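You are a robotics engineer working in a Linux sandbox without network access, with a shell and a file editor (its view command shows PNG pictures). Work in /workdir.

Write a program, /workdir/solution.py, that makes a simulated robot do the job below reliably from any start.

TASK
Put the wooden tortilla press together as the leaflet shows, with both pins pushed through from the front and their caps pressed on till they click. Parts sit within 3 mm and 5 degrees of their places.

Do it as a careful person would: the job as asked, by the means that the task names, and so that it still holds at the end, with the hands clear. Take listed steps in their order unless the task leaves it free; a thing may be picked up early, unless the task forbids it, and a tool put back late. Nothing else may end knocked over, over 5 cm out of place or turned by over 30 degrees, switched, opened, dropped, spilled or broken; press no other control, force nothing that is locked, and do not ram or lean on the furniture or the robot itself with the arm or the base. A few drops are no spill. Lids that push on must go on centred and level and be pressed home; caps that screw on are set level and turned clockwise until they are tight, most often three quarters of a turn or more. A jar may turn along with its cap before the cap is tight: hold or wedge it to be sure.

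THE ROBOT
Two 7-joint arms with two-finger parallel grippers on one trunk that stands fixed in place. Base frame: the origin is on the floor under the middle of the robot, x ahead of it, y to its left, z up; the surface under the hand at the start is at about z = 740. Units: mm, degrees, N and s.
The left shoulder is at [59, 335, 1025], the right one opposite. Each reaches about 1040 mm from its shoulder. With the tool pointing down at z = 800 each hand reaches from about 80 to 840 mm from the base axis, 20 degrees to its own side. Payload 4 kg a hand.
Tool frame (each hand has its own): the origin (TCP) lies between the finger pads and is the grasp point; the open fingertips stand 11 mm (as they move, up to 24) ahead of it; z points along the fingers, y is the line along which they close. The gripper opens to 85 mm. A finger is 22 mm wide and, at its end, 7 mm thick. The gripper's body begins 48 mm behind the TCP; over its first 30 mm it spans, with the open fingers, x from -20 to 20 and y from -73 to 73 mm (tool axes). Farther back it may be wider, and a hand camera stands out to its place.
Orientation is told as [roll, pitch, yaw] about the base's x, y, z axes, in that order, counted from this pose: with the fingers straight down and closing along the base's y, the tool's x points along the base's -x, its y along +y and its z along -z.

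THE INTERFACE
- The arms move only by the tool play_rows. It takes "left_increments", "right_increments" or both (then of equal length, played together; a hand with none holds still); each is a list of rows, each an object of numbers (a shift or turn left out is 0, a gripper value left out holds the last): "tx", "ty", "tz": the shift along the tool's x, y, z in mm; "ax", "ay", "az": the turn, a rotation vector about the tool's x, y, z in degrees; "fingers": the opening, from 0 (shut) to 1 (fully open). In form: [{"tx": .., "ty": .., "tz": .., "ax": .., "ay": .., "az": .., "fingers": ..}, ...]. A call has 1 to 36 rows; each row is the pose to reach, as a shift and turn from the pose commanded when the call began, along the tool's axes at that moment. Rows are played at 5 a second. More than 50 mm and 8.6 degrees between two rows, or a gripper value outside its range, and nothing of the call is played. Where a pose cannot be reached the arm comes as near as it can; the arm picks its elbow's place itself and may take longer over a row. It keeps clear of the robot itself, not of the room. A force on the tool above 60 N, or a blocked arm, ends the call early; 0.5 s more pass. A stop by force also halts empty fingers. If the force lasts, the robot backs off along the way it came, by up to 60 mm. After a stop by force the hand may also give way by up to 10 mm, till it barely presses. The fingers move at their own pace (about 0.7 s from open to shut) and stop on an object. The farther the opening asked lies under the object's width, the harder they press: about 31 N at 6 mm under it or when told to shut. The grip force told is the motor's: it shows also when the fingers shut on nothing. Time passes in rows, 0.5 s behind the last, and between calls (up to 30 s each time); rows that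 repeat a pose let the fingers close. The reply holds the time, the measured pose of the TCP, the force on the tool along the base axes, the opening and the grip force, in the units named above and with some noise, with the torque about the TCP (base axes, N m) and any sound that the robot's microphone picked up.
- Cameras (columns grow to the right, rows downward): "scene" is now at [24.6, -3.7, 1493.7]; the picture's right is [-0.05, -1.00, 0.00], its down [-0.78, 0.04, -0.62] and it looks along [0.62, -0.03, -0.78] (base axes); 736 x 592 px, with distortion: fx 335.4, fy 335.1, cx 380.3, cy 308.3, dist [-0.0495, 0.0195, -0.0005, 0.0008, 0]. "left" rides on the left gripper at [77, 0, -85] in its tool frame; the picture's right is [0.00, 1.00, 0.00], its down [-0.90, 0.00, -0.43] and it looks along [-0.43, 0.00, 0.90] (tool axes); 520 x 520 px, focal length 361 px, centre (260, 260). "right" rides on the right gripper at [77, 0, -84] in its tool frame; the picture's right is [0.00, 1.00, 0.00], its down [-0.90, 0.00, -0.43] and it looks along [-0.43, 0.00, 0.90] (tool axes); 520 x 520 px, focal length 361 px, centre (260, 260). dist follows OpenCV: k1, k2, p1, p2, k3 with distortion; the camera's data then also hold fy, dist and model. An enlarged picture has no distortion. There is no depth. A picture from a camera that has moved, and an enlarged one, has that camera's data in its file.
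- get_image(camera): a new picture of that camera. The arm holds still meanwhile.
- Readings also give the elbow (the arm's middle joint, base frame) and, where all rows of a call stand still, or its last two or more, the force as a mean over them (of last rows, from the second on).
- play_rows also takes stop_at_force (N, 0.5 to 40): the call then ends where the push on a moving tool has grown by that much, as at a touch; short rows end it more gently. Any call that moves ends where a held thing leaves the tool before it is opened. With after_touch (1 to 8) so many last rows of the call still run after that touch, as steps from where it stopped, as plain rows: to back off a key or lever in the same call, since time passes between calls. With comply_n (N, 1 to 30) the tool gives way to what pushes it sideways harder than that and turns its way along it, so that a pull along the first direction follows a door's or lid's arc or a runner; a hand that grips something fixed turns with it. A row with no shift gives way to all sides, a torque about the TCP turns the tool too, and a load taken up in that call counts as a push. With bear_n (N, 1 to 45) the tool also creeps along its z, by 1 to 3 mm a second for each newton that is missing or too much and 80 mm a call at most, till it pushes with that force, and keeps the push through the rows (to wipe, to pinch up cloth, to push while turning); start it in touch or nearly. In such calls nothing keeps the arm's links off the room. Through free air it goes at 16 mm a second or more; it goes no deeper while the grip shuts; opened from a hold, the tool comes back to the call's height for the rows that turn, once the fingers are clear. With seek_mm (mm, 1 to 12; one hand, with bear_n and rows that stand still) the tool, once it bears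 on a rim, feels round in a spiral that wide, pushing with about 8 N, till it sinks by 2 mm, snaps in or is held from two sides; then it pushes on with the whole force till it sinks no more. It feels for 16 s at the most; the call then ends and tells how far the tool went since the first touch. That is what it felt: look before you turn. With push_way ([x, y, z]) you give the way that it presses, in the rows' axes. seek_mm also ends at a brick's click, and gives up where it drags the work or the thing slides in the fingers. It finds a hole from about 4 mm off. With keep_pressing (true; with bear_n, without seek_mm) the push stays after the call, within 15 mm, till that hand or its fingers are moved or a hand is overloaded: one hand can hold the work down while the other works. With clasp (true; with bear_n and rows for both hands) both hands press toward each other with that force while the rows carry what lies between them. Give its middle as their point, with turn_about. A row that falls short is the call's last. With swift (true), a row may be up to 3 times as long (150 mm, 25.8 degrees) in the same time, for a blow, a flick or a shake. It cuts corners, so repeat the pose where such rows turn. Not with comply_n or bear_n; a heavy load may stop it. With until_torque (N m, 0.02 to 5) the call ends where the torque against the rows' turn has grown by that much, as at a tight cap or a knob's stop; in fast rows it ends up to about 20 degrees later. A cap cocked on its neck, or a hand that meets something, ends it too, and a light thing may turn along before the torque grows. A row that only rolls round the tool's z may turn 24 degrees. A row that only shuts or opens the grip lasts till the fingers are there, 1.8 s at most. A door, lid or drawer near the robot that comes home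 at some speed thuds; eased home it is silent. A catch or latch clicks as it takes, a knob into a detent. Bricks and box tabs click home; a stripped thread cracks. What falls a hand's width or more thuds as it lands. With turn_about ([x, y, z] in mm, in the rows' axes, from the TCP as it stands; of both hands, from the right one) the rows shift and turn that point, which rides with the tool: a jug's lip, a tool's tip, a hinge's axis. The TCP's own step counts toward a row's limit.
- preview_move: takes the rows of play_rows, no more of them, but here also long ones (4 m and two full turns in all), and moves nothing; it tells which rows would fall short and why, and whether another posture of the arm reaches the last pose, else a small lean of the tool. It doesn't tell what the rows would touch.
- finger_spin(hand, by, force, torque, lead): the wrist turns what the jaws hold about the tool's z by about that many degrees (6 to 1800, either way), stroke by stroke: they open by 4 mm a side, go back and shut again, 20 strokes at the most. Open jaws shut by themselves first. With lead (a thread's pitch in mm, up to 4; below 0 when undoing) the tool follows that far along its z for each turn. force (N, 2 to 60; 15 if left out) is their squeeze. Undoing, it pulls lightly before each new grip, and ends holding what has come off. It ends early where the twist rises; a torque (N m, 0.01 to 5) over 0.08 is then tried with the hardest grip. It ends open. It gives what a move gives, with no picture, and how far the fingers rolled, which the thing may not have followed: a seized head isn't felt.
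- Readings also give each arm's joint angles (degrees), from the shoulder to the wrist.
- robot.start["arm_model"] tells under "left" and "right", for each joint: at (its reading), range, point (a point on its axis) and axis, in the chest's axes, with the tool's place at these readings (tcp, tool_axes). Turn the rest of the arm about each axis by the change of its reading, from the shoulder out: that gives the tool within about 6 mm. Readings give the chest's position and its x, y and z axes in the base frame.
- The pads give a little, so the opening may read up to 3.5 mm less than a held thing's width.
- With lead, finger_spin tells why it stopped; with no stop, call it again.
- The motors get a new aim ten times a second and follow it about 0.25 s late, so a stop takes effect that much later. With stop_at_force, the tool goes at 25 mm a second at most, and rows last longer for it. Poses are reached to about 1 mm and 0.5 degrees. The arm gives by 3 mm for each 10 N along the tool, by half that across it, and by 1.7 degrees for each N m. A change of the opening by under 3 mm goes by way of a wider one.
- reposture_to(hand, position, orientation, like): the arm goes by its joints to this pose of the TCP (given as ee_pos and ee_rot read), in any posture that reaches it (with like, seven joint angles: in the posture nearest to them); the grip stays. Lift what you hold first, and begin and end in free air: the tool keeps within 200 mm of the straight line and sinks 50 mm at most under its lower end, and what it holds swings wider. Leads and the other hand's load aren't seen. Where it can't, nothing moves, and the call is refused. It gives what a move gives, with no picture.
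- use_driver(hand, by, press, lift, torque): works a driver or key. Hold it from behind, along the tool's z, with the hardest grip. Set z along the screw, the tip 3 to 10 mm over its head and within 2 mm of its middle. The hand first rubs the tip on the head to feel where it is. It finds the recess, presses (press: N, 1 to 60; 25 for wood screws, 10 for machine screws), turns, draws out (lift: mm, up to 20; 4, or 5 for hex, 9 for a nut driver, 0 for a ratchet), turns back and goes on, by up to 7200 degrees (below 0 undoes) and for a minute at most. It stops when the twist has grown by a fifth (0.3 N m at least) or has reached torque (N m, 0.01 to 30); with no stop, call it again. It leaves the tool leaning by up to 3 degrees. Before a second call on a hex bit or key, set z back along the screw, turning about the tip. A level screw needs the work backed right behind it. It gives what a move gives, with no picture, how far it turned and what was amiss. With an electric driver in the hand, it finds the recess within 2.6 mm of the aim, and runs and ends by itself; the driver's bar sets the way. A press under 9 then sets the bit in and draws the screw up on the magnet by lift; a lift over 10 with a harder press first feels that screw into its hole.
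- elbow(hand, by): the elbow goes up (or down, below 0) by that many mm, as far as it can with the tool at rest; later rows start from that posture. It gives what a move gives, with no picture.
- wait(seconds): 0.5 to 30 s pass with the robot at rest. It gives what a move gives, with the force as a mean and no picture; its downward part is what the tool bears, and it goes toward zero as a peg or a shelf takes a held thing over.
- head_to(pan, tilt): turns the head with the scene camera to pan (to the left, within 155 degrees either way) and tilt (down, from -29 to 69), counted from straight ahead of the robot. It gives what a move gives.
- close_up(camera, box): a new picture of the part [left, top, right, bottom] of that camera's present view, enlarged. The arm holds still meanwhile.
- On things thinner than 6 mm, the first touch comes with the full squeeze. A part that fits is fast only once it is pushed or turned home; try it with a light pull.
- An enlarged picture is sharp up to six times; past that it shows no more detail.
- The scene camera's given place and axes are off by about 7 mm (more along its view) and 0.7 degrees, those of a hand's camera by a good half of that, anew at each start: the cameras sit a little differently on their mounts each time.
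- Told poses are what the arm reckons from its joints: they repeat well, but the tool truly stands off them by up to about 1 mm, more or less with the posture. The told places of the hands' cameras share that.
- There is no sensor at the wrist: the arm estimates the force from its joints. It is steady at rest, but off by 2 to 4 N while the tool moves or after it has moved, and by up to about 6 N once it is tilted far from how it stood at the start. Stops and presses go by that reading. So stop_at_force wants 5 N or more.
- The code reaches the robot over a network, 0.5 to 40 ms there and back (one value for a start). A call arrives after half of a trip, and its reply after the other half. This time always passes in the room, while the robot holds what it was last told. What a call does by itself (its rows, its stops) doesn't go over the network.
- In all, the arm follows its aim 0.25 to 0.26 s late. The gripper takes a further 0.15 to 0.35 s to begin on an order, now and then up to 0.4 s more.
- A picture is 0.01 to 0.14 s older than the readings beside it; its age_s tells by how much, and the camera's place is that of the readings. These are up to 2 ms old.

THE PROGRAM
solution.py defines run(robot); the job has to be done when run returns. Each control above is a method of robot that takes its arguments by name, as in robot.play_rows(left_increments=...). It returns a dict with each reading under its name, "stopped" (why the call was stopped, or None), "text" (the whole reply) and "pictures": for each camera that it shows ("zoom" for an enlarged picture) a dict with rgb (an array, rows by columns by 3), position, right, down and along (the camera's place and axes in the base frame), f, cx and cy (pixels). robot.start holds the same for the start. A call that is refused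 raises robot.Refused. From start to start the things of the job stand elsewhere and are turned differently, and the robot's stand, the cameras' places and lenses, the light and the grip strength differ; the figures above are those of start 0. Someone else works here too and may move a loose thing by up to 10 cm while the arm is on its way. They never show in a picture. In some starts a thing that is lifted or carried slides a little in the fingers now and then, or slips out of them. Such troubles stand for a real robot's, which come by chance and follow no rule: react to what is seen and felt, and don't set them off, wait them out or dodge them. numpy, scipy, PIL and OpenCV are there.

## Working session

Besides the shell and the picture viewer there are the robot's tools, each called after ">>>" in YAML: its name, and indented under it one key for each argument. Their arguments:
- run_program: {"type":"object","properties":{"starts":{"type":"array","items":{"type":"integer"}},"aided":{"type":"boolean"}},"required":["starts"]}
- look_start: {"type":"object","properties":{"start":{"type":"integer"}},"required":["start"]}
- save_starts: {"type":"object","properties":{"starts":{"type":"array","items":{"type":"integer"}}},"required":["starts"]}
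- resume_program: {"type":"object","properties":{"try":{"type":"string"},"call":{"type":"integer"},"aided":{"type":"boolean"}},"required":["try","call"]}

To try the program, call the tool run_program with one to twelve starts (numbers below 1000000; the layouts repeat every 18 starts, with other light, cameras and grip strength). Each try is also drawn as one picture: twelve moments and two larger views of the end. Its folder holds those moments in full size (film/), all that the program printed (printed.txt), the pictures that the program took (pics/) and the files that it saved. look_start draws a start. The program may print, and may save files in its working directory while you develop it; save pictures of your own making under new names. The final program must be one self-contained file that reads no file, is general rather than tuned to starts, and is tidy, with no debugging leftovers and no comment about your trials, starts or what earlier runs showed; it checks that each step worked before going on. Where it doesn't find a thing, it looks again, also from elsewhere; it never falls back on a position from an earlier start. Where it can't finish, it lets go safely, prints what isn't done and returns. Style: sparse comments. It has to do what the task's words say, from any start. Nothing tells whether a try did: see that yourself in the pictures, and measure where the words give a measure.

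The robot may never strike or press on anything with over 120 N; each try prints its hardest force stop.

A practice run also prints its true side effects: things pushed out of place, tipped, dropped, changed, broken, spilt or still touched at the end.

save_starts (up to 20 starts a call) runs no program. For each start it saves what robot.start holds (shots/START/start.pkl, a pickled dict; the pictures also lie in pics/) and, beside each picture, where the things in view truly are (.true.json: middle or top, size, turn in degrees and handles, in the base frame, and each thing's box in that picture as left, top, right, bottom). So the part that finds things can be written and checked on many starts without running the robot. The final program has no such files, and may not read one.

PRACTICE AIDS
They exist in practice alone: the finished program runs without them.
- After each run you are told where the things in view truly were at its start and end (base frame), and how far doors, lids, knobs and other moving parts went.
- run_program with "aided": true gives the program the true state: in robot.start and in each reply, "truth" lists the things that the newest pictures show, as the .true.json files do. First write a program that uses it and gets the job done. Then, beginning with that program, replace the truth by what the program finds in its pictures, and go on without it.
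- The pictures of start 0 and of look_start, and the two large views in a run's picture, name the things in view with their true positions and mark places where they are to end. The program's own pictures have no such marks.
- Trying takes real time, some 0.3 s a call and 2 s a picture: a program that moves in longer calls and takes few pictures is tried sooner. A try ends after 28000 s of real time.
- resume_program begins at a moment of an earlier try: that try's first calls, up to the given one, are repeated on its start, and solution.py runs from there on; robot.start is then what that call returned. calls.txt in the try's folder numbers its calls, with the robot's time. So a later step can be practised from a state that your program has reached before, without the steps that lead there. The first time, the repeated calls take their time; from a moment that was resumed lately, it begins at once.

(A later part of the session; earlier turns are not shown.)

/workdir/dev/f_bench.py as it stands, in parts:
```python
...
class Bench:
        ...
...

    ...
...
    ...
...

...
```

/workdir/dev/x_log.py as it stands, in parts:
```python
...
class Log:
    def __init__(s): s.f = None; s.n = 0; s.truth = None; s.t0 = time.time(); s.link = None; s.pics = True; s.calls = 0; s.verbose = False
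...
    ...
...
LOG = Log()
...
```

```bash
        return [thing for thing in self.things if thing.local is not None and thing not in but]

    def bodies(self, *but):
        return [(thing.kind.shape, thing.pose) for thing in self.known(*but)]

    def look(self, camera, points=None):
        view = camera.shoot(points)
        view.screens = [body for hand in self.hands for body in hand.bodies()[:1 if hand is camera.hand else None]]
        LOG.view(self, view)  #DEV
        return view

    def measure(self, views, spreads, guesses=None, reach=5.0, jitters=None, camera=None):
        """Fits things, with what is seated on them, to the views; `poses` of the result holds their new local poses.

        Each view may be off by its jitter, and the mount of `camera` is measured too if that is given.
        """
        starts = {thing: (guesses or {}).get(thing, thing.local) for thing in spreads}
        pivots = {thing: (0, 0, 12) if thing.parent in self.hands else carry(starts[thing], thing.kind.shape.middle)
                  for thing in spreads}
        shown = list(spreads) + [thing for thing in self.known(*spreads) if thing.parent in spreads]
        tools = {hand: hand.pose for hand in self.hands}

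        def poses(x):
            return {thing: about(pivots[thing], nudge(v)) @ starts[thing] for thing, v in zip(spreads, x.reshape(-1, 6))}

        def layout(x):
            local, errors = poses(x), x.reshape(-1, 6)[len(spreads):]
            frames = {None: SAME, self.base: local.get(self.base, self.base.local), **tools}
            bodies = [(thing.kind.shape, frames[thing.parent] @ local.get(thing, thing.local)) for thing in shown]
            return [(view.told @ view.camera.mount @ nudge(errors[-1] + error), bodies) for view, error in zip(views, errors)]

        spread = [*spreads.values(), *(jitters or [np.zeros(6)] * len(views)), MOUNT_ERROR if camera else np.zeros(6)]
        fit = Fit(views, layout, np.hstack(spread), self.bodies(*shown), reach)
        fit.poses = poses(fit.x)
        fit.mount = camera and camera.mount @ nudge(fit.x[-6:])
        return fit

    def adopt(self, fit):
        for thing, local in fit.poses.items():
            thing.local = local
        LOG.fit(self, fit)  #DEV

    def outline_table(self, view):
        blue = paint_maps(view, self.scene.white)["table"] > 0
        labels = cv2.connectedComponents(blue.astype(np.uint8))[1]
        pixels = view.project(box(np.arange(350, 800, 10), np.arange(-400, 400, 10), (TABLE,)))
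        u, v = pixels[view.inside(pixels)].astype(int).T
        top = np.argwhere(labels == 1 + np.bincount(labels[v, u], minlength=2)[1:].argmax())[:, ::-1]
        rim = view.at_height(cv2.convexHull(top.astype(np.int32))[:, 0], TABLE)
        self.table = Solid(np.vstack([rim + 900 * Z, rim - 900 * Z]))

    def evidence(self, view, thing):
        """The paint maps, blanked where the robot or another thing accounts for them."""
        view.pose = view.told @ view.camera.mount
        maps = paint_maps(view, view.camera.white)
        blank = silhouette(view, solids_of(view.screens), 3)
        if view.camera is self.scene:
            top = Solid(np.vstack([self.table.points * (1, 1, 0) + z * Z for z in (TABLE - 1, TABLE)]))
            maps["any"] *= silhouette(view, [(top, SAME)])
        for other in self.known(thing):
            for solid, paint in other.kind.pieces[:len(other.kind.shape.solids)]:
                covered = silhouette(view, [(solid, other.pose)], 2)
                if paint == "any":
                    blank |= covered
                for name in {paint, "any"}:
                    maps[name][covered] = 0
        return {name: np.where(blank, 0, m) for name, m in maps.items()}

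    def agreement(self, view, thing, pose):
        """How well the colours bear out this pose (-1 to 1), and the share of the thing that is in sight."""
        maps = paint_maps(view, view.camera.white)
        eye, values, seen = view.pose[:3, 3], [], []
        for solid, paint in thing.kind.pieces[:len(thing.kind.shape.solids)]:
            blend = np.random.default_rng(0).dirichlet(np.full(len(solid.points), 1.5 / len(solid.points)), 60)
            points = carry(pose, blend @ solid.points)
            pixels = view.project(points)
            shown = view.inside(pixels) & ((points - eye) @ view.pose[:3, 2] > 15)
            shown &= ~hidden(points, eye, view.screens, 4) & ~hidden(points, eye, self.bodies(thing), -1)
            u, v = pixels[shown].round().astype(int).T
            values += list(np.max([maps[name][v, u] for name in {paint, thing.kind.pieces[-1][1]}], 0))
            seen += list(shown)
        return np.sum(values) / max(len(values), 5), np.mean(seen)

    def floors(self, thing):
        """Heights that the thing may lie on, each with a test for the points over it."""
        others = [other for other in self.known(thing) if other.parent not in self.hands]
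        flat = [other for other in others if other.kind in (BASE, LID, REST)]

        def over(other, grid, z):
            return other.kind.shape.solids[0].gap(carry(inv(other.pose), grid * (1, 1, 0) + z * Z))

        def free(grid):
            return np.all([self.table.gap(grid) < 0] + [over(other, grid, TABLE + 5) > 0 for other in flat], 0)

        yield TABLE, free
        for other in flat if thing.tumbled or thing.kind.round else ():
            top = carry(other.pose, other.kind.shape.solids[0].points)[:, 2].max()
            yield top, lambda grid, other=other, top=top: over(other, grid, top - 4) < 0

    def seek(self, thing, views, middle, reach, closer=None):
        """Searches the views round a point and fits the likeliest poses, on `closer` views if given."""
        kind, found = thing.kind, []
        for view in views:
            maps = self.evidence(view, thing)
            for lying in kind.lyings if thing.tumbled else kind.lyings[:1]:
                for floor, allowed in self.floors(thing):
                    found += search(view, maps, kind, lying, floor, np.asarray(middle, float), reach, allowed)
        guesses = []
        for score, pose in sorted(found, key=lambda pair: -pair[0]):
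            gaps = [apart(T @ shift(*kind.shape.middle), nearest_alike(kind, pose, T) @ shift(*kind.shape.middle))
                    for _, T in guesses]
            if score > 0.5 * max(pair[0] for pair in guesses[:1] or [(0,)]) and all(d > 15 or a > 20 for d, a in gaps):
                guesses.append((score, pose))
            if len(guesses) == (12 if thing.tumbled else 7):
                break
        best, parent, thing.parent = None, thing.parent, None
        for score, pose in guesses:
            fit = self.measure(closer or views, {thing: self.freedom(thing)}, {thing: pose}, max(5, kind.shape.radius / 12))
            fit.merit = fit.quality + 0.5 * score
            if fit.quality > 0.5 and self.plausible(thing, fit) and (best is None or fit.merit > best.merit):
                best = fit
        LOG.note('seek', kind.name, len(found), [round(g[0], 2) for g in guesses], best and round(best.quality, 2))  #DEV
        if best is None:
            thing.parent = parent
            return False
        if thing.local is not None and parent is None:
            best.poses[thing] = nearest_alike(kind, best.poses[thing], thing.local)
        self.adopt(best)
        return True

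    @staticmethod
    def freedom(thing):
        if thing.tumbled:
            return ANYHOW
        return (12, 12, 1.5, 2, 2, 12) if thing.kind.round else ON_TABLE

    def plausible(self, thing, fit):
        """Whether the fitted pose shows the thing's colours and is not inside another thing."""
        pose = fit.poses[thing]
        looks = np.array([self.agreement(view, thing, pose) for view in fit.views])
        apart_enough = all(clearance(thing.kind.shape, pose, *body) > -6 for body in self.bodies(thing))
        return apart_enough and looks[:, 0] @ looks[:, 1] > 0.35 * looks[:, 1].sum()

    def confirm(self, thing, views):
        """Refines a loose thing's pose, searching its surroundings if it has been moved."""
        guess = thing.local if thing.tumbled or thing.kind.round else levelled(thing.kind, thing.local)
        fit = self.measure(views, {thing: self.freedom(thing)}, {thing: guess}, 8)
        if fit.quality > 0.72 and self.plausible(thing, fit):
            self.adopt(fit)
            return True
        LOG.fit(self, fit, 'rejected')  #DEV
        return self.seek(thing, views, thing.middle, 130)

    def review(self, view):
        """Notices loose things that are not where they were; finds them again or marks them as lost."""
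        view.pose = view.told @ view.camera.mount
        for thing in self.known():
            if thing.parent is None and thing.kind is not LEAFLET:
                agreement, seen = self.agreement(view, thing, thing.pose)
                small = thing.kind.shape.radius * view.pixels_per_mm(thing.middle) < 25 and thing.kind.round
                if seen > 0.5 and agreement < 0.1 and not small:
                    LOG.note('review: missing', thing.kind.name, agreement, seen)  #DEV
                    if not self.seek(thing, [view], thing.middle, 130):
                        thing.lose()

    def tiles(self):
        """Enlarged scene pictures that together show the table."""
        return [self.look(self.scene, box((270, 950), (y - 230, y + 230), (TABLE, TABLE + 60))) for y in (380, 30, -320)]

    def survey(self):
        """Finds the things as they were laid out."""
        whole = self.look(self.scene)
        self.scene.white = table_colour(whole)
        self.outline_table(whole)
        tiles = self.tiles()
        for thing in self.things:
            if thing.local is None and not thing.kind.round:
                views = tiles if thing.kind in (BLOCK, POST) else [whole]
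                self.seek(thing, views, (650, 50, TABLE), 700, [whole] if thing.kind is LEAFLET else tiles)
        for kind, cradles in CRADLES.items() if self.rest.local is not None else ():
            for thing, cradle in zip([thing for thing in self.things if thing.kind is kind], cradles):
                thing.put(self.rest.pose @ cradle)
        return tiles
E
cat > x_log.py <<'E'


import os, pickle, time
np.set_printoptions(precision=2, suppress=True, linewidth=220)
class Log:
    def __init__(s): s.f = None; s.n = 0; s.truth = None; s.t0 = time.time(); s.link = None; s.pics = True; s.calls = 0
    def note(s, *a):
        if s.f is None: s.f = open('log.txt', 'w')
        t = s.link.readings['time'] if s.link else 0
        print(f'[{s.calls} t{t:.0f}]', *[np.round(x, 2) if isinstance(x, float) else x for x in a], file=s.f, flush=True)
    def view(s, bench, view): s.n += 1; view.n = s.n; view.truth = s.truth
    def true_poses(s, kind, truth):
        out = []
        for t in truth or ():
            n = t['name'].split()[-1]
            if n == kind.name.split()[-1]: out.append(t)
        return out
    def fit(s, bench, fit, tag=''):
        parts = []
        for i, (thing, local) in enumerate(fit.poses.items()):
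            P = local if thing.parent is None else thing.parent.pose @ local
            m = carry(P, thing.kind.shape.middle); txt = f'{thing.kind.name} at {m.round(1)} yaw {heading(P[:3,0]):.1f} dx {fit.x[6*i:6*i+6].round(1)} sd {fit.doubt[6*i:6*i+6].round(1)} sh {fit.share[i]:.2f}/{fit.count[:,i].sum():.0f}'
            tr = s.true_poses(thing.kind, getattr(fit.views[0], 'truth', None))
            if tr:
                t = min(tr, key=lambda t: np.linalg.norm(t['centre'] - m)); txt += f" ERR {(m - t['centre']).round(1)} tyaw {t['yaw']} tilt {t['tilt']}"
            parts.append(txt)
        s.note('fit', tag, [f'{v.camera.name}{getattr(v,"n","")}' for v in fit.views], f'q {fit.quality:.2f}', (fit.hits.sum(1) / np.maximum(fit.count.sum(1), 1)).round(2), '\n      '.join(parts))
        if s.pics:
            os.makedirs('fits', exist_ok=True)
            for v, (pose, bodies) in zip(fit.views, fit.layout(fit.x)):
                im = np.ascontiguousarray(v.rgb[..., ::-1]).copy(); v.pose = pose; any_ = False
                for j, (sh, T) in enumerate(bodies):
                    p, w = outline(v, sh, T, fit.others + bodies[:j] + bodies[j + 1:])
                    for a, b in v.project(carry(T, p)): any_ = True; cv2.circle(im, (int(a * 16), int(b * 16)), 14, (0, 0, 255) if tag else (0, 255, 0), -1, cv2.LINE_AA, 4)
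                if any_: cv2.imwrite(f'fits/{getattr(v,"n",0):03d}_{v.camera.name}_{list(fit.poses)[0].kind.name.split()[-1]}{tag[:1]}.jpg', im)
LOG = Log()
_call = Link.call
def _logged(self, control, **a):
    LOG.link = self
    try: r = _call(self, control, **a)
    except Trouble as t: LOG.note('REFUSED', t); raise
    LOG.calls += 1
    if r.get('truth') is not None: LOG.truth = r['truth']
    extra = [l for l in r['text'].split('\n') if l.startswith('heard') or 'out of reach' in l]
    if r.get('stopped') or extra: LOG.note('   !', control, r.get('stopped'), extra)
    return r
Link.call = _logged
E
cat > fake.py <<'E'
from lib import *
class Refused(Exception): pass
class Fake:
    Refused=Refused
    def __init__(s,n):
        s.start=pickle.load(open(f'/workdir/shots/{n}/start.pkl','rb')); s.L=survey_log(n); s.k=0
    def get_image(s,camera): return dict(pictures={camera:s.L[0]['pic']},text='',truth=s.L[0]['truth'])
    def close_up(s,camera,box):
        s.k+=1; return dict(pictures={'zoom':s.L[1+(s.k-1)%3]['pic']},text='',truth=s.L[0]['truth'])
def parked(G,bench):
    r=dict(bench.link.readings); bench.link.readings=r
    for h in bench.hands: setq(G,h,np.array([-72,4.5,3.6,95.5,0,80,135.]))
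def setq(G,h,q,T=None):
    r=h.link.readings; T=h.arm.tool_at(q) if T is None else T
    r[h.name+'_joint angles']=list(q); r[h.name+'_ee_pos']=list(T[:3,3]); r[h.name+'_ee_rot']=list(G['Rotation'].from_matrix((T@G['DOWN'])[:3,:3]).as_euler('xyz',degrees=True))
E
cat > t_survey.py <<'E'
from fake import *
import os; os.makedirs('/tmp/w',exist_ok=True); os.chdir('/tmp/w')
G=load('a_geo','b_parts','c_vis','c_search','d_kin','e_hand','f_bench','x_log'); globals().update(G)
LOG.pics=False
ims=[]
for s in map(int,sys.argv[1:]):
    b=Bench(Fake(s)); parked(G,b); TT=truths(G,s); t0=time.time(); LOG.note('start',s)
    tiles=b.survey(); out=[]
    for t in b.things[:9]:
        n=t.kind.name.split()[-1]
        if t.local is None: out.append(n+' NONE'); continue
        err=min([(np.linalg.norm(t.middle-carry(U,t.kind.shape.middle)),apart(nearest_alike(t.kind,t.pose,U),U)[1]) for m,U in TT if m==n],default=None)
        out.append(f'{n[:3]} '+(f'{err[0]:.0f},{err[1]:.0f}' if err else f'({t.middle[0]:.0f},{t.middle[1]:.0f},{heading(t.pose[:3,0]):.0f})'))
    print(s,' | '.join(out),round(time.time()-t0,1),[h.camera.white for h in b.hands],b.scene.white)
    pickle.dump(([t.local for t in b.things],b.table.points),open(f'/tmp/w/survey{s}.pkl','wb'))
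    v=b.look(b.scene); im=v.rgb.copy(); B=b.bodies()
    for j,(sh,T) in enumerate(B):
        for u,w in v.project(carry(T,outline(v,sh,T,B[:j]+B[j+1:])[0])): cv2.circle(im,(int(u*16),int(w*16)),8,(0,255,0),-1,cv2.LINE_AA,4)
    ims.append(im[100:460,60:680])
save(ims,3,f'/tmp/s{sys.argv[1]}.png')
E
(python t_survey.py 0 1 2 3 4 5 6 7 8 > /tmp/o1 2>&1 &  python t_survey.py 9 10 11 12 13 14 15 16 17 >/tmp/o2 2>&1; wait); cat /tmp/o1 /tmp/o2 | cut -c1-230
```

```text
0 bas 1,0 | lid 1,0 | res (461,-295,5) | lev 1,0 | lea (953,-68,-0) | pos 0,3 | pos 2,5 | blo 1,1 | blo 1,2 26.0 [array([-0.2 , -0.12], dtype=float32), array([-0.18, -0.1 ], dtype=float32)] [-0.21 -0.12]
1 bas 23,1 | lid NONE | rest NONE | lev 22,1 | lea (912,-24,175) | pos 21,3 | pos 22,2 | blo 25,1 | blo 20,1 21.4 [array([-0.18, -0.11], dtype=float32), array([-0.21, -0.12], dtype=float32)] [-0.23 -0.13]
2 bas 10,1 | lid 18,1 | res (498,-237,7) | lev 5,1 | lea (866,215,12) | pos 8,5 | pos 4,2 | blo 6,4 | blo 3,8 22.5 [array([-0.19, -0.08], dtype=float32), array([-0.19, -0.08], dtype=float32)] [-0.22 -0.1 ]
3 bas 5,0 | lid 5,0 | res (374,-354,14) | lev 6,0 | leaflet NONE | pos 6,3 | pos 5,4 | blo 5,4 | blo 7,2 29.4 [array([-0.21, -0.1 ], dtype=float32), array([-0.26, -0.11], dtype=float32)] [-0.15 -0.07]
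4 bas 1,0 | lid 6,0 | res (473,-331,1) | lev 9,0 | lea (944,-64,-1) | pos 5,4 | pos 5,8 | blo 7,6 | blo 5,2 23.4 [array([-0.23, -0.16], dtype=float32), array([-0.22, -0.11], dtype=float32)] [-0.22 -0.13]
5 bas 3,1 | lid 4,1 | res (510,-400,7) | lev 3,0 | lea (934,-74,7) | pos 4,6 | pos 4,11 | blo 1,0 | blo 4,2 25.8 [array([-0.29, -0.17], dtype=float32), array([-0.17, -0.11], dtype=float32)] [-0.22 -0.15]
6 bas 5,0 | lid 7,1 | res (489,-281,1) | lev 7,0 | lea (997,2,1) | pos 8,10 | pos 7,65 | blo 6,8 | blo 6,3 25.1 [array([-0.22, -0.12], dtype=float32), array([-0.25, -0.14], dtype=float32)] [-0.23 -0.12]
7 bas 4,0 | lid 2,0 | res (374,-400,-18) | lev 4,0 | lea (758,34,3) | pos 3,4 | pos 4,3 | blo 5,6 | blo 4,5 26.2 [array([-0.27, -0.18], dtype=float32), array([-0.2 , -0.09], dtype=float32)] [-0.28 -0.17]
8 bas 9,1 | lid 8,0 | res (487,-350,-2) | lev 7,0 | lea (990,-69,175) | pos 9,3 | pos 12,1 | blo 13,10 | blo 9,3 20.0 [array([-0.26, -0.12], dtype=float32), array([-0.2 , -0.07], dtype=float32)] [-0.24 -0.09]
9 bas 20,1 | lid 21,1 | res (548,-376,-1) | lev 17,1 | lea (1036,-36,174) | pos 18,2 | pos 16,2 | blo 16,1 | blo 20,5 21.7 [array([-0.32, -0.21], dtype=float32), array([-0.29, -0.19], dtype=float32)] [-0.27 -0.2 ]
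10 bas 10,0 | lid 10,1 | res (356,-264,-2) | lev 12,0 | lea (836,-13,176) | pos 12,7 | pos 18,9 | blo 14,2 | blo 13,1 23.4 [array([-0.24, -0.14], dtype=float32), array([-0.21, -0.1 ], dtype=float32)] [-0.24 -0.15]
11 bas 11,0 | lid 17,0 | res (584,-372,16) | lev 10,0 | lea (1015,-53,170) | pos 9,7 | pos 6,4 | blo 9,3 | blo 8,4 22.7 [array([-0.28, -0.15], dtype=float32), array([-0.22, -0.12], dtype=float32)] [-0.16 -0.06]
12 bas 10,0 | lid 9,0 | res (508,-376,-4) | lev 13,0 | lea (936,-61,-1) | pos 12,1 | pos 13,1 | blo 11,2 | blo 12,4 25.0 [array([-0.3 , -0.18], dtype=float32), array([-0.26, -0.13], dtype=float32)] [-0.27 -0.15]
13 bas 12,1 | lid 10,1 | res (486,-310,-6) | lev 10,0 | lea (941,66,1) | pos 12,5 | pos 11,1 | blo 13,4 | blo 8,2 26.1 [array([-0.28, -0.17], dtype=float32), array([-0.24, -0.12], dtype=float32)] [-0.3  -0.14]
14 bas 2,1 | lid 5,1 | res (459,-252,-13) | lev 2,0 | lea (886,90,2) | pos 5,16 | pos 2,2 | blo 4,4 | blo 4,1 25.6 [array([-0.28, -0.18], dtype=float32), array([-0.25, -0.15], dtype=float32)] [-0.25 -0.15]
15 bas 12,0 | lid 15,0 | res (321,-276,1) | lev 13,0 | lea (822,21,2) | pos 17,3 | pos 13,3 | blo 11,1 | blo 14,3 26.2 [array([-0.28, -0.16], dtype=float32), array([-0.25, -0.14], dtype=float32)] [-0.22 -0.12]
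16 bas 12,0 | lid 12,0 | res (346,-281,-5) | lev 12,0 | lea (775,109,169) | pos 12,3 | pos 11,6 | blo 12,2 | blo 13,3 22.9 [array([-0.22, -0.13], dtype=float32), array([-0.23, -0.12], dtype=float32)] [-0.24 -0.16]
17 bas 7,0 | lid NONE | res (392,-379,5) | lev 6,0 | lea (901,-87,-2) | pos 4,10 | pos 3,3 | blo 6,5 | blo 6,3 22.6 [array([-0.27, -0.16], dtype=float32), array([-0.23, -0.13], dtype=float32)] [-0.24 -0.13]
```

```bash
cd /workdir/dev; python - <<'E'
s=open('f_bench.py').read()
s=s.replace("""            fit.merit = fit.quality + 0.5 * score
""","""            fit.merit = fit.quality + 0.5 * score
            LOG.verbose and LOG.note('   try', round(score, 2), round(fit.quality, 2), fit.x[:6], [np.round(self.agreement(v, thing, fit.poses[thing]), 2) for v in fit.views], self.plausible(thing, fit))  #DEV
""")
open('f_bench.py','w').write(s)
s=open('x_log.py').read()
s=s.replace("s.calls = 0","s.calls = 0; s.verbose = False")
open('x_log.py','w').write(s)
E
sed -i 's/^LOG.pics=False/LOG.pics=False; LOG.verbose=True/' t_survey.py; python t_survey.py 1 3 17 >/dev/null; grep -B7 -E "seek (lid|pin rest|leaflet).*None" /tmp/w/log.txt | cut -c1-200
```

```text
[4 t0]    try 0.67 0.46 [ 2.61 -0.67 -0.04 -0.01  0.   -1.8 ] [array([0., 0.]), array([0.88, 0.13]), array([0.6, 1. ])] True
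[4 t0]    try 0.55 0.34 [-2.17 10.61 -0.08 -0.01 -0.   -1.52] [array([0., 0.]), array([-0.39,  0.48]), array([0.22, 1.  ])] False
[4 t0]    try 0.46 0.15 [-1.06  1.45 -0.   -0.    0.    3.71] [array([0., 0.]), array([0.41, 0.21]), array([0.2, 1. ])] False
[4 t0]    try 0.46 0.12 [-0.26  1.69 -0.01  0.   -0.    0.67] [array([0., 0.]), array([-0.39,  0.45]), array([0.1, 1. ])] False
[4 t0]    try 0.44 0.14 [ 0.24 -3.34  0.02 -0.   -0.   -1.43] [array([0., 0.]), array([-0.18,  0.48]), array([0.04, 1.  ])] False
[4 t0]    try 0.44 0.11 [ 2.55 -3.89  0.04 -0.01 -0.   -0.5 ] [array([0., 0.]), array([-0.54,  0.43]), array([0.09, 1.  ])] False
[4 t0]    try 0.43 0.14 [-0.6  -2.78  0.01 -0.   -0.   -0.73] [array([0., 0.]), array([0.7 , 0.11]), array([0.04, 1.  ])] False
[4 t0] seek lid 171 [np.float32(0.67), np.float32(0.55), np.float32(0.46), np.float32(0.46), np.float32(0.44), np.float32(0.44), np.float32(0.43)] None
[4 t0]    try 0.46 0.41 [-2.51 -3.28  0.02 -0.   -0.01  0.57] [array([0., 0.]), array([0.75, 0.45]), array([0.78, 1.  ])] True
[4 t0] seek pin rest 14 [np.float32(0.46)] None
--
[9 t0]    try 0.47 0.49 [-3.72 -3.89  0.02  0.01  0.01 -0.45] [array([1., 1.])] True
[9 t0]    try 0.45 0.5 [6.02 6.34 0.07 0.02 0.01 3.48] [array([1., 1.])] True
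[9 t0]    try 0.44 0.38 [ 9.29 -4.32  0.08  0.02  0.    1.03] [array([1., 1.])] True
[9 t0]    try 0.43 0.33 [ 4.55  2.11 -0.   -0.03 -0.01  1.74] [array([1., 1.])] True
[9 t0]    try 0.42 0.22 [ 0.67  3.41  0.02  0.   -0.   -0.65] [array([0.93, 1.  ])] True
[9 t0]    try 0.42 0.23 [ 1.37 -3.65  0.02  0.    0.   -0.66] [array([1., 1.])] True
[9 t0]    try 0.4 0.35 [ 5.63 -2.19  0.09 -0.02  0.01  0.54] [array([0.88, 1.  ])] False
[9 t0] seek leaflet 186 [np.float32(0.47), np.float32(0.45), np.float32(0.44), np.float32(0.43), np.float32(0.42), np.float32(0.42), np.float32(0.4)] None
--
[14 t0]    try 0.62 0.49 [ 3.44 -2.35 -0.11  0.03  0.02  2.36] [array([0., 0.]), array([0.88, 0.11]), array([0.83, 1.  ])] True
[14 t0]    try 0.48 0.35 [ 1.38  2.74 -0.06  0.01  0.01  1.87] [array([0., 0.]), array([-0.51,  0.44]), array([0.27, 1.  ])] False
[14 t0]    try 0.38 0.1 [-1.97 -0.25  0.01 -0.01 -0.   -0.86] [array([0., 0.]), array([0.27, 0.11]), array([0.39, 1.  ])] True
[14 t0]    try 0.37 0.33 [  1.64 -10.49  -0.03   0.     0.01  -2.21] [array([0., 0.]), array([0.43, 0.22]), array([0.8, 1. ])] True
[14 t0]    try 0.35 0.1 [ 1.41  0.74 -0.01 -0.   -0.    2.19] [array([0., 0.]), array([-0.71,  0.37]), array([0.15, 1.  ])] False
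[14 t0]    try 0.35 0.12 [-0.06 -3.9  -0.    0.    0.    0.61] [array([0., 0.]), array([-0.66,  0.38]), array([0.15, 1.  ])] False
[14 t0]    try 0.31 0.12 [ 3.17  3.26  0.02 -0.   -0.    2.84] [array([0., 0.]), array([-0.5 ,  0.34]), array([0.21, 1.  ])] False
[14 t0] seek lid 150 [np.float32(0.62), np.float32(0.48), np.float32(0.38), np.float32(0.37), np.float32(0.35), np.float32(0.35), np.float32(0.31)] None
```

```bash
cd /workdir/dev; ls -la; wc -l *.py; cat a_geo.py
```

```text
total 148
drwxr-xr-x 3 agent agent  4096 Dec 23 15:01 .
drwxr-xr-x 7 agent agent  4096 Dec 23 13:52 ..
-rw-r--r-- 1 agent agent  6369 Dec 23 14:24 a_geo.py
-rw-r--r-- 1 agent agent  5955 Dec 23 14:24 b_parts.py
-rw-r--r-- 1 agent agent  6241 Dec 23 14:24 c_search.py
-rw-r--r-- 1 agent agent  8415 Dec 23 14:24 c_vis.py
-rw-r--r-- 1 agent agent  2170 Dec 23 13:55 col.py
-rw-r--r-- 1 agent agent  5164 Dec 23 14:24 d_kin.py
-rw-r--r-- 1 agent agent  6829 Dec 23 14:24 e_hand.py
-rw-r--r-- 1 agent agent 13143 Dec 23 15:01 f_bench.py
-rw-r--r-- 1 agent agent   853 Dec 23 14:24 fake.py
-rw-r--r-- 1 agent agent   974 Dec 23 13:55 lib.py
-rw-r--r-- 1 agent agent  2943 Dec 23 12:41 lib0.py
-rw-r--r-- 1 agent agent  1236 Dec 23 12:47 meas1.py
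-rw-r--r-- 1 agent agent  4182 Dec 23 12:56 meas2.py
-rw-r--r-- 1 agent agent  1717 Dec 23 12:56 meas3.py
drwxr-xr-x 2 agent agent  4096 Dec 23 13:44 old
-rw-r--r-- 1 agent agent  1060 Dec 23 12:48 t_kin.py
-rw-r--r-- 1 agent agent  2119 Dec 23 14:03 t_search.py
-rw-r--r-- 1 agent agent  1291 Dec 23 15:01 t_survey.py
-rw-r--r-- 1 agent agent   866 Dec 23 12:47 tools.py
-rw-r--r-- 1 agent agent  3748 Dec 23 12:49 x_bot.py
-rw-r--r-- 1 agent agent   841 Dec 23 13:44 x_collect.py
-rw-r--r-- 1 agent agent  2815 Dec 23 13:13 x_exp.py
-rw-r--r-- 1 agent agent  2827 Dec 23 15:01 x_log.py
-rwxr-xr-x 1 agent agent   112 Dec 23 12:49 xb.sh
  184 a_geo.py
  102 b_parts.py
  111 c_search.py
  170 c_vis.py
   33 col.py
  103 d_kin.py
  150 e_hand.py
  261 f_bench.py
   15 fake.py
   19 lib.py
   57 lib0.py
   25 meas1.py
   63 meas2.py
   28 meas3.py
   22 t_kin.py
   32 t_search.py
   20 t_survey.py
   18 tools.py
   54 x_bot.py
   20 x_collect.py
   21 x_exp.py
   47 x_log.py
 1555 total
"""Assembles the wooden tortilla press: blocks, posts, lid, pin, cap, lever, pin, cap."""
import functools
import itertools
from collections import Counter, namedtuple

import cv2
import numpy as np
from scipy.spatial import ConvexHull
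from scipy.spatial.transform import Rotation

HANDS = ("left", "right")
X, Y, Z = np.eye(3)


# ---------------------------------------------------------------- rigid motions

def shift(x=0.0, y=0.0, z=0.0):
    T = np.eye(4)
    T[:3, 3] = x, y, z
    return T


def turn(axis, degrees=1.0):
    T = np.eye(4)
    T[:3, :3] = cv2.Rodrigues(np.radians(np.multiply(axis, degrees)))[0]
    return T


def nudge(v):
    return shift(*v[:3]) @ turn(v[3:])


def about(point, motion):
    return shift(*point) @ motion @ shift(*-np.asarray(point))


def inv(T):
    out = np.eye(4)
    out[:3, :3] = T[:3, :3].T
    out[:3, 3] = -T[:3, :3].T @ T[:3, 3]
    return out


def carry(T, points):
    return np.asarray(points, float) @ T[:3, :3].T + T[:3, 3]


def step_between(A, B):
    """Shift (mm) and rotation vector (degrees) from A to B, in A's axes."""
    D = inv(A) @ B
    return np.r_[D[:3, 3], np.degrees(Rotation.from_matrix(D[:3, :3]).as_rotvec())]


def apart(A, B):
    v = step_between(A, B)
    return np.linalg.norm(v[:3]), np.linalg.norm(v[3:])


def tween(poses, mm, degrees=6.0):
    """Poses on straight lines from the first of these through the others, without the first."""
    out = []
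    for A, B in itertools.pairwise(poses):
        v = step_between(A, B)
        count = int(max(np.linalg.norm(v[:3]) / mm, np.linalg.norm(v[3:]) / degrees)) + 1
        out += [A @ nudge(v * (i + 1) / count) for i in range(count)]
    return out


def heading(v):
    return np.degrees(np.arctan2(v[1], v[0]))


def unit(v):
    return v / np.maximum(np.linalg.norm(v, axis=-1, keepdims=True), 1e-12)


DOWN = turn(Y, 180)


# ---------------------------------------------------------------- shapes

class Solid:
    """A convex body with its faces and edges."""

    def __init__(self, points):
        self.points = np.asarray(points, float)
        hull = ConvexHull(self.points)
        self.planes = hull.equations[np.unique(hull.equations.round(4), axis=0, return_index=True)[1]]
        ends, normals = [], []
        for a, (corners, around) in enumerate(zip(hull.simplices, hull.neighbors)):
            for k, b in enumerate(around):
                na, nb = hull.equations[a, :3], hull.equations[b, :3]
                if a < b and na @ nb < 0.9999:
                    ends.append(self.points[np.delete(corners, k)])
                    normals.append((na, nb))
        self.ends, self.normals = np.array(ends), np.array(normals)
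        self.sharp = (self.normals[:, 0] * self.normals[:, 1]).sum(1) < 0.5
        self.middle = (self.points.min(0) + self.points.max(0)) / 2
        self.radius = np.linalg.norm(self.points - self.middle, axis=1).max()

    def gap(self, points):
        return (points @ self.planes[:, :3].T + self.planes[:, 3]).max(-1)

    def hides(self, points, eye, margin):
        start = points @ self.planes[:, :3].T + self.planes[:, 3] - margin
        rate = (eye - points) @ self.planes[:, :3].T
        t = -start / np.where(np.abs(rate) < 1e-9, 1e-9, rate)
        enter = np.where(rate < 0, t, 0).max(1)
        leave = np.where(rate >= 0, t, 1).min(1)
        return np.maximum(enter, 0) < leave


def along(ends, spacing):
    """Evenly spread points on segments, and the segment of each."""
    span = ends[:, 1] - ends[:, 0]
    count = np.maximum(1, np.round(np.linalg.norm(span, axis=1) / spacing)).astype(int)
    which = np.repeat(np.arange(len(ends)), count)
    t = (np.arange(len(which)) - np.repeat(np.cumsum(count) - count, count) + 0.5) / count[which]
    return ends[which, 0] + span[which] * t[:, None], which


class Shape:
    """A union of convex bodies; rims are outlines of holes, each with its face's normal."""

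    def __init__(self, solids, rims=()):
        self.solids = [s if isinstance(s, Solid) else Solid(s) for s in solids]
        self.corners = np.vstack([s.points for s in self.solids])
        ends = [s.ends for s in self.solids]
        normals = [s.normals for s in self.solids]
        sharp = [s.sharp for s in self.solids]
        for loop, normal in rims:
            ends.append(np.stack([loop, np.roll(loop, 1, 0)], 1))
            normals.append(np.tile(normal, (len(loop), 2, 1)))
            sharp.append(np.ones(len(loop), bool))
        self.ends, self.normals, self.sharp = np.vstack(ends), np.vstack(normals), np.hstack(sharp)
        self.low, self.high = self.corners.min(0), self.corners.max(0)
        self.middle = (self.low + self.high) / 2
        self.radius = np.linalg.norm(self.corners - self.middle, axis=1).max()
        wire = np.vstack([self.corners, along(np.vstack([s.ends for s in self.solids]), 4.0)[0]])
        self.wire = wire[np.unique((wire / 2.5).round(), axis=0, return_index=True)[1]]

    def gap(self, points):
        return np.min([s.gap(points) for s in self.solids], 0)


def clearance(a, A, b, B, enough=15.0):
    """The gap between two shapes at these poses, as far as it is under `enough`."""
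    D = inv(B) @ A
    if np.linalg.norm(carry(D, a.middle) - b.middle) > a.radius + b.radius + enough:
        return enough
    for one, other, T in ((a, b, D), (b, a, inv(D))):
        points = carry(T, one.wire)
        points = points[((points > other.low - enough) & (points < other.high + enough)).all(1)]
        if len(points):
            enough = min(enough, other.gap(points).min())
    return enough


def box(x, y, z):
    return np.array(list(itertools.product(x, y, z)), float)


def circle(radius, start=0, stop=360, count=24):
    a = np.radians(np.linspace(start, stop, count, endpoint=stop - start < 360))
    return radius * np.c_[np.cos(a), np.sin(a)]


def slab(profile, *sides):
    """An (x, z) profile at each of these y."""
    return np.array([(x, y, z) for x, z in profile for y in sides], float)


def lathe(profile):
    """An (x, radius) profile spun about x."""
    return np.array([(x, y, z) for x, r in profile for y, z in circle(r)], float)


def rod(radius, *heights):
    return np.array([(x, y, z) for x, y in circle(radius, count=12) for z in heights])


def bore(half, radius):
    return [(slab(circle(radius), side * half), side * Y) for side in (-1, 1)]
```

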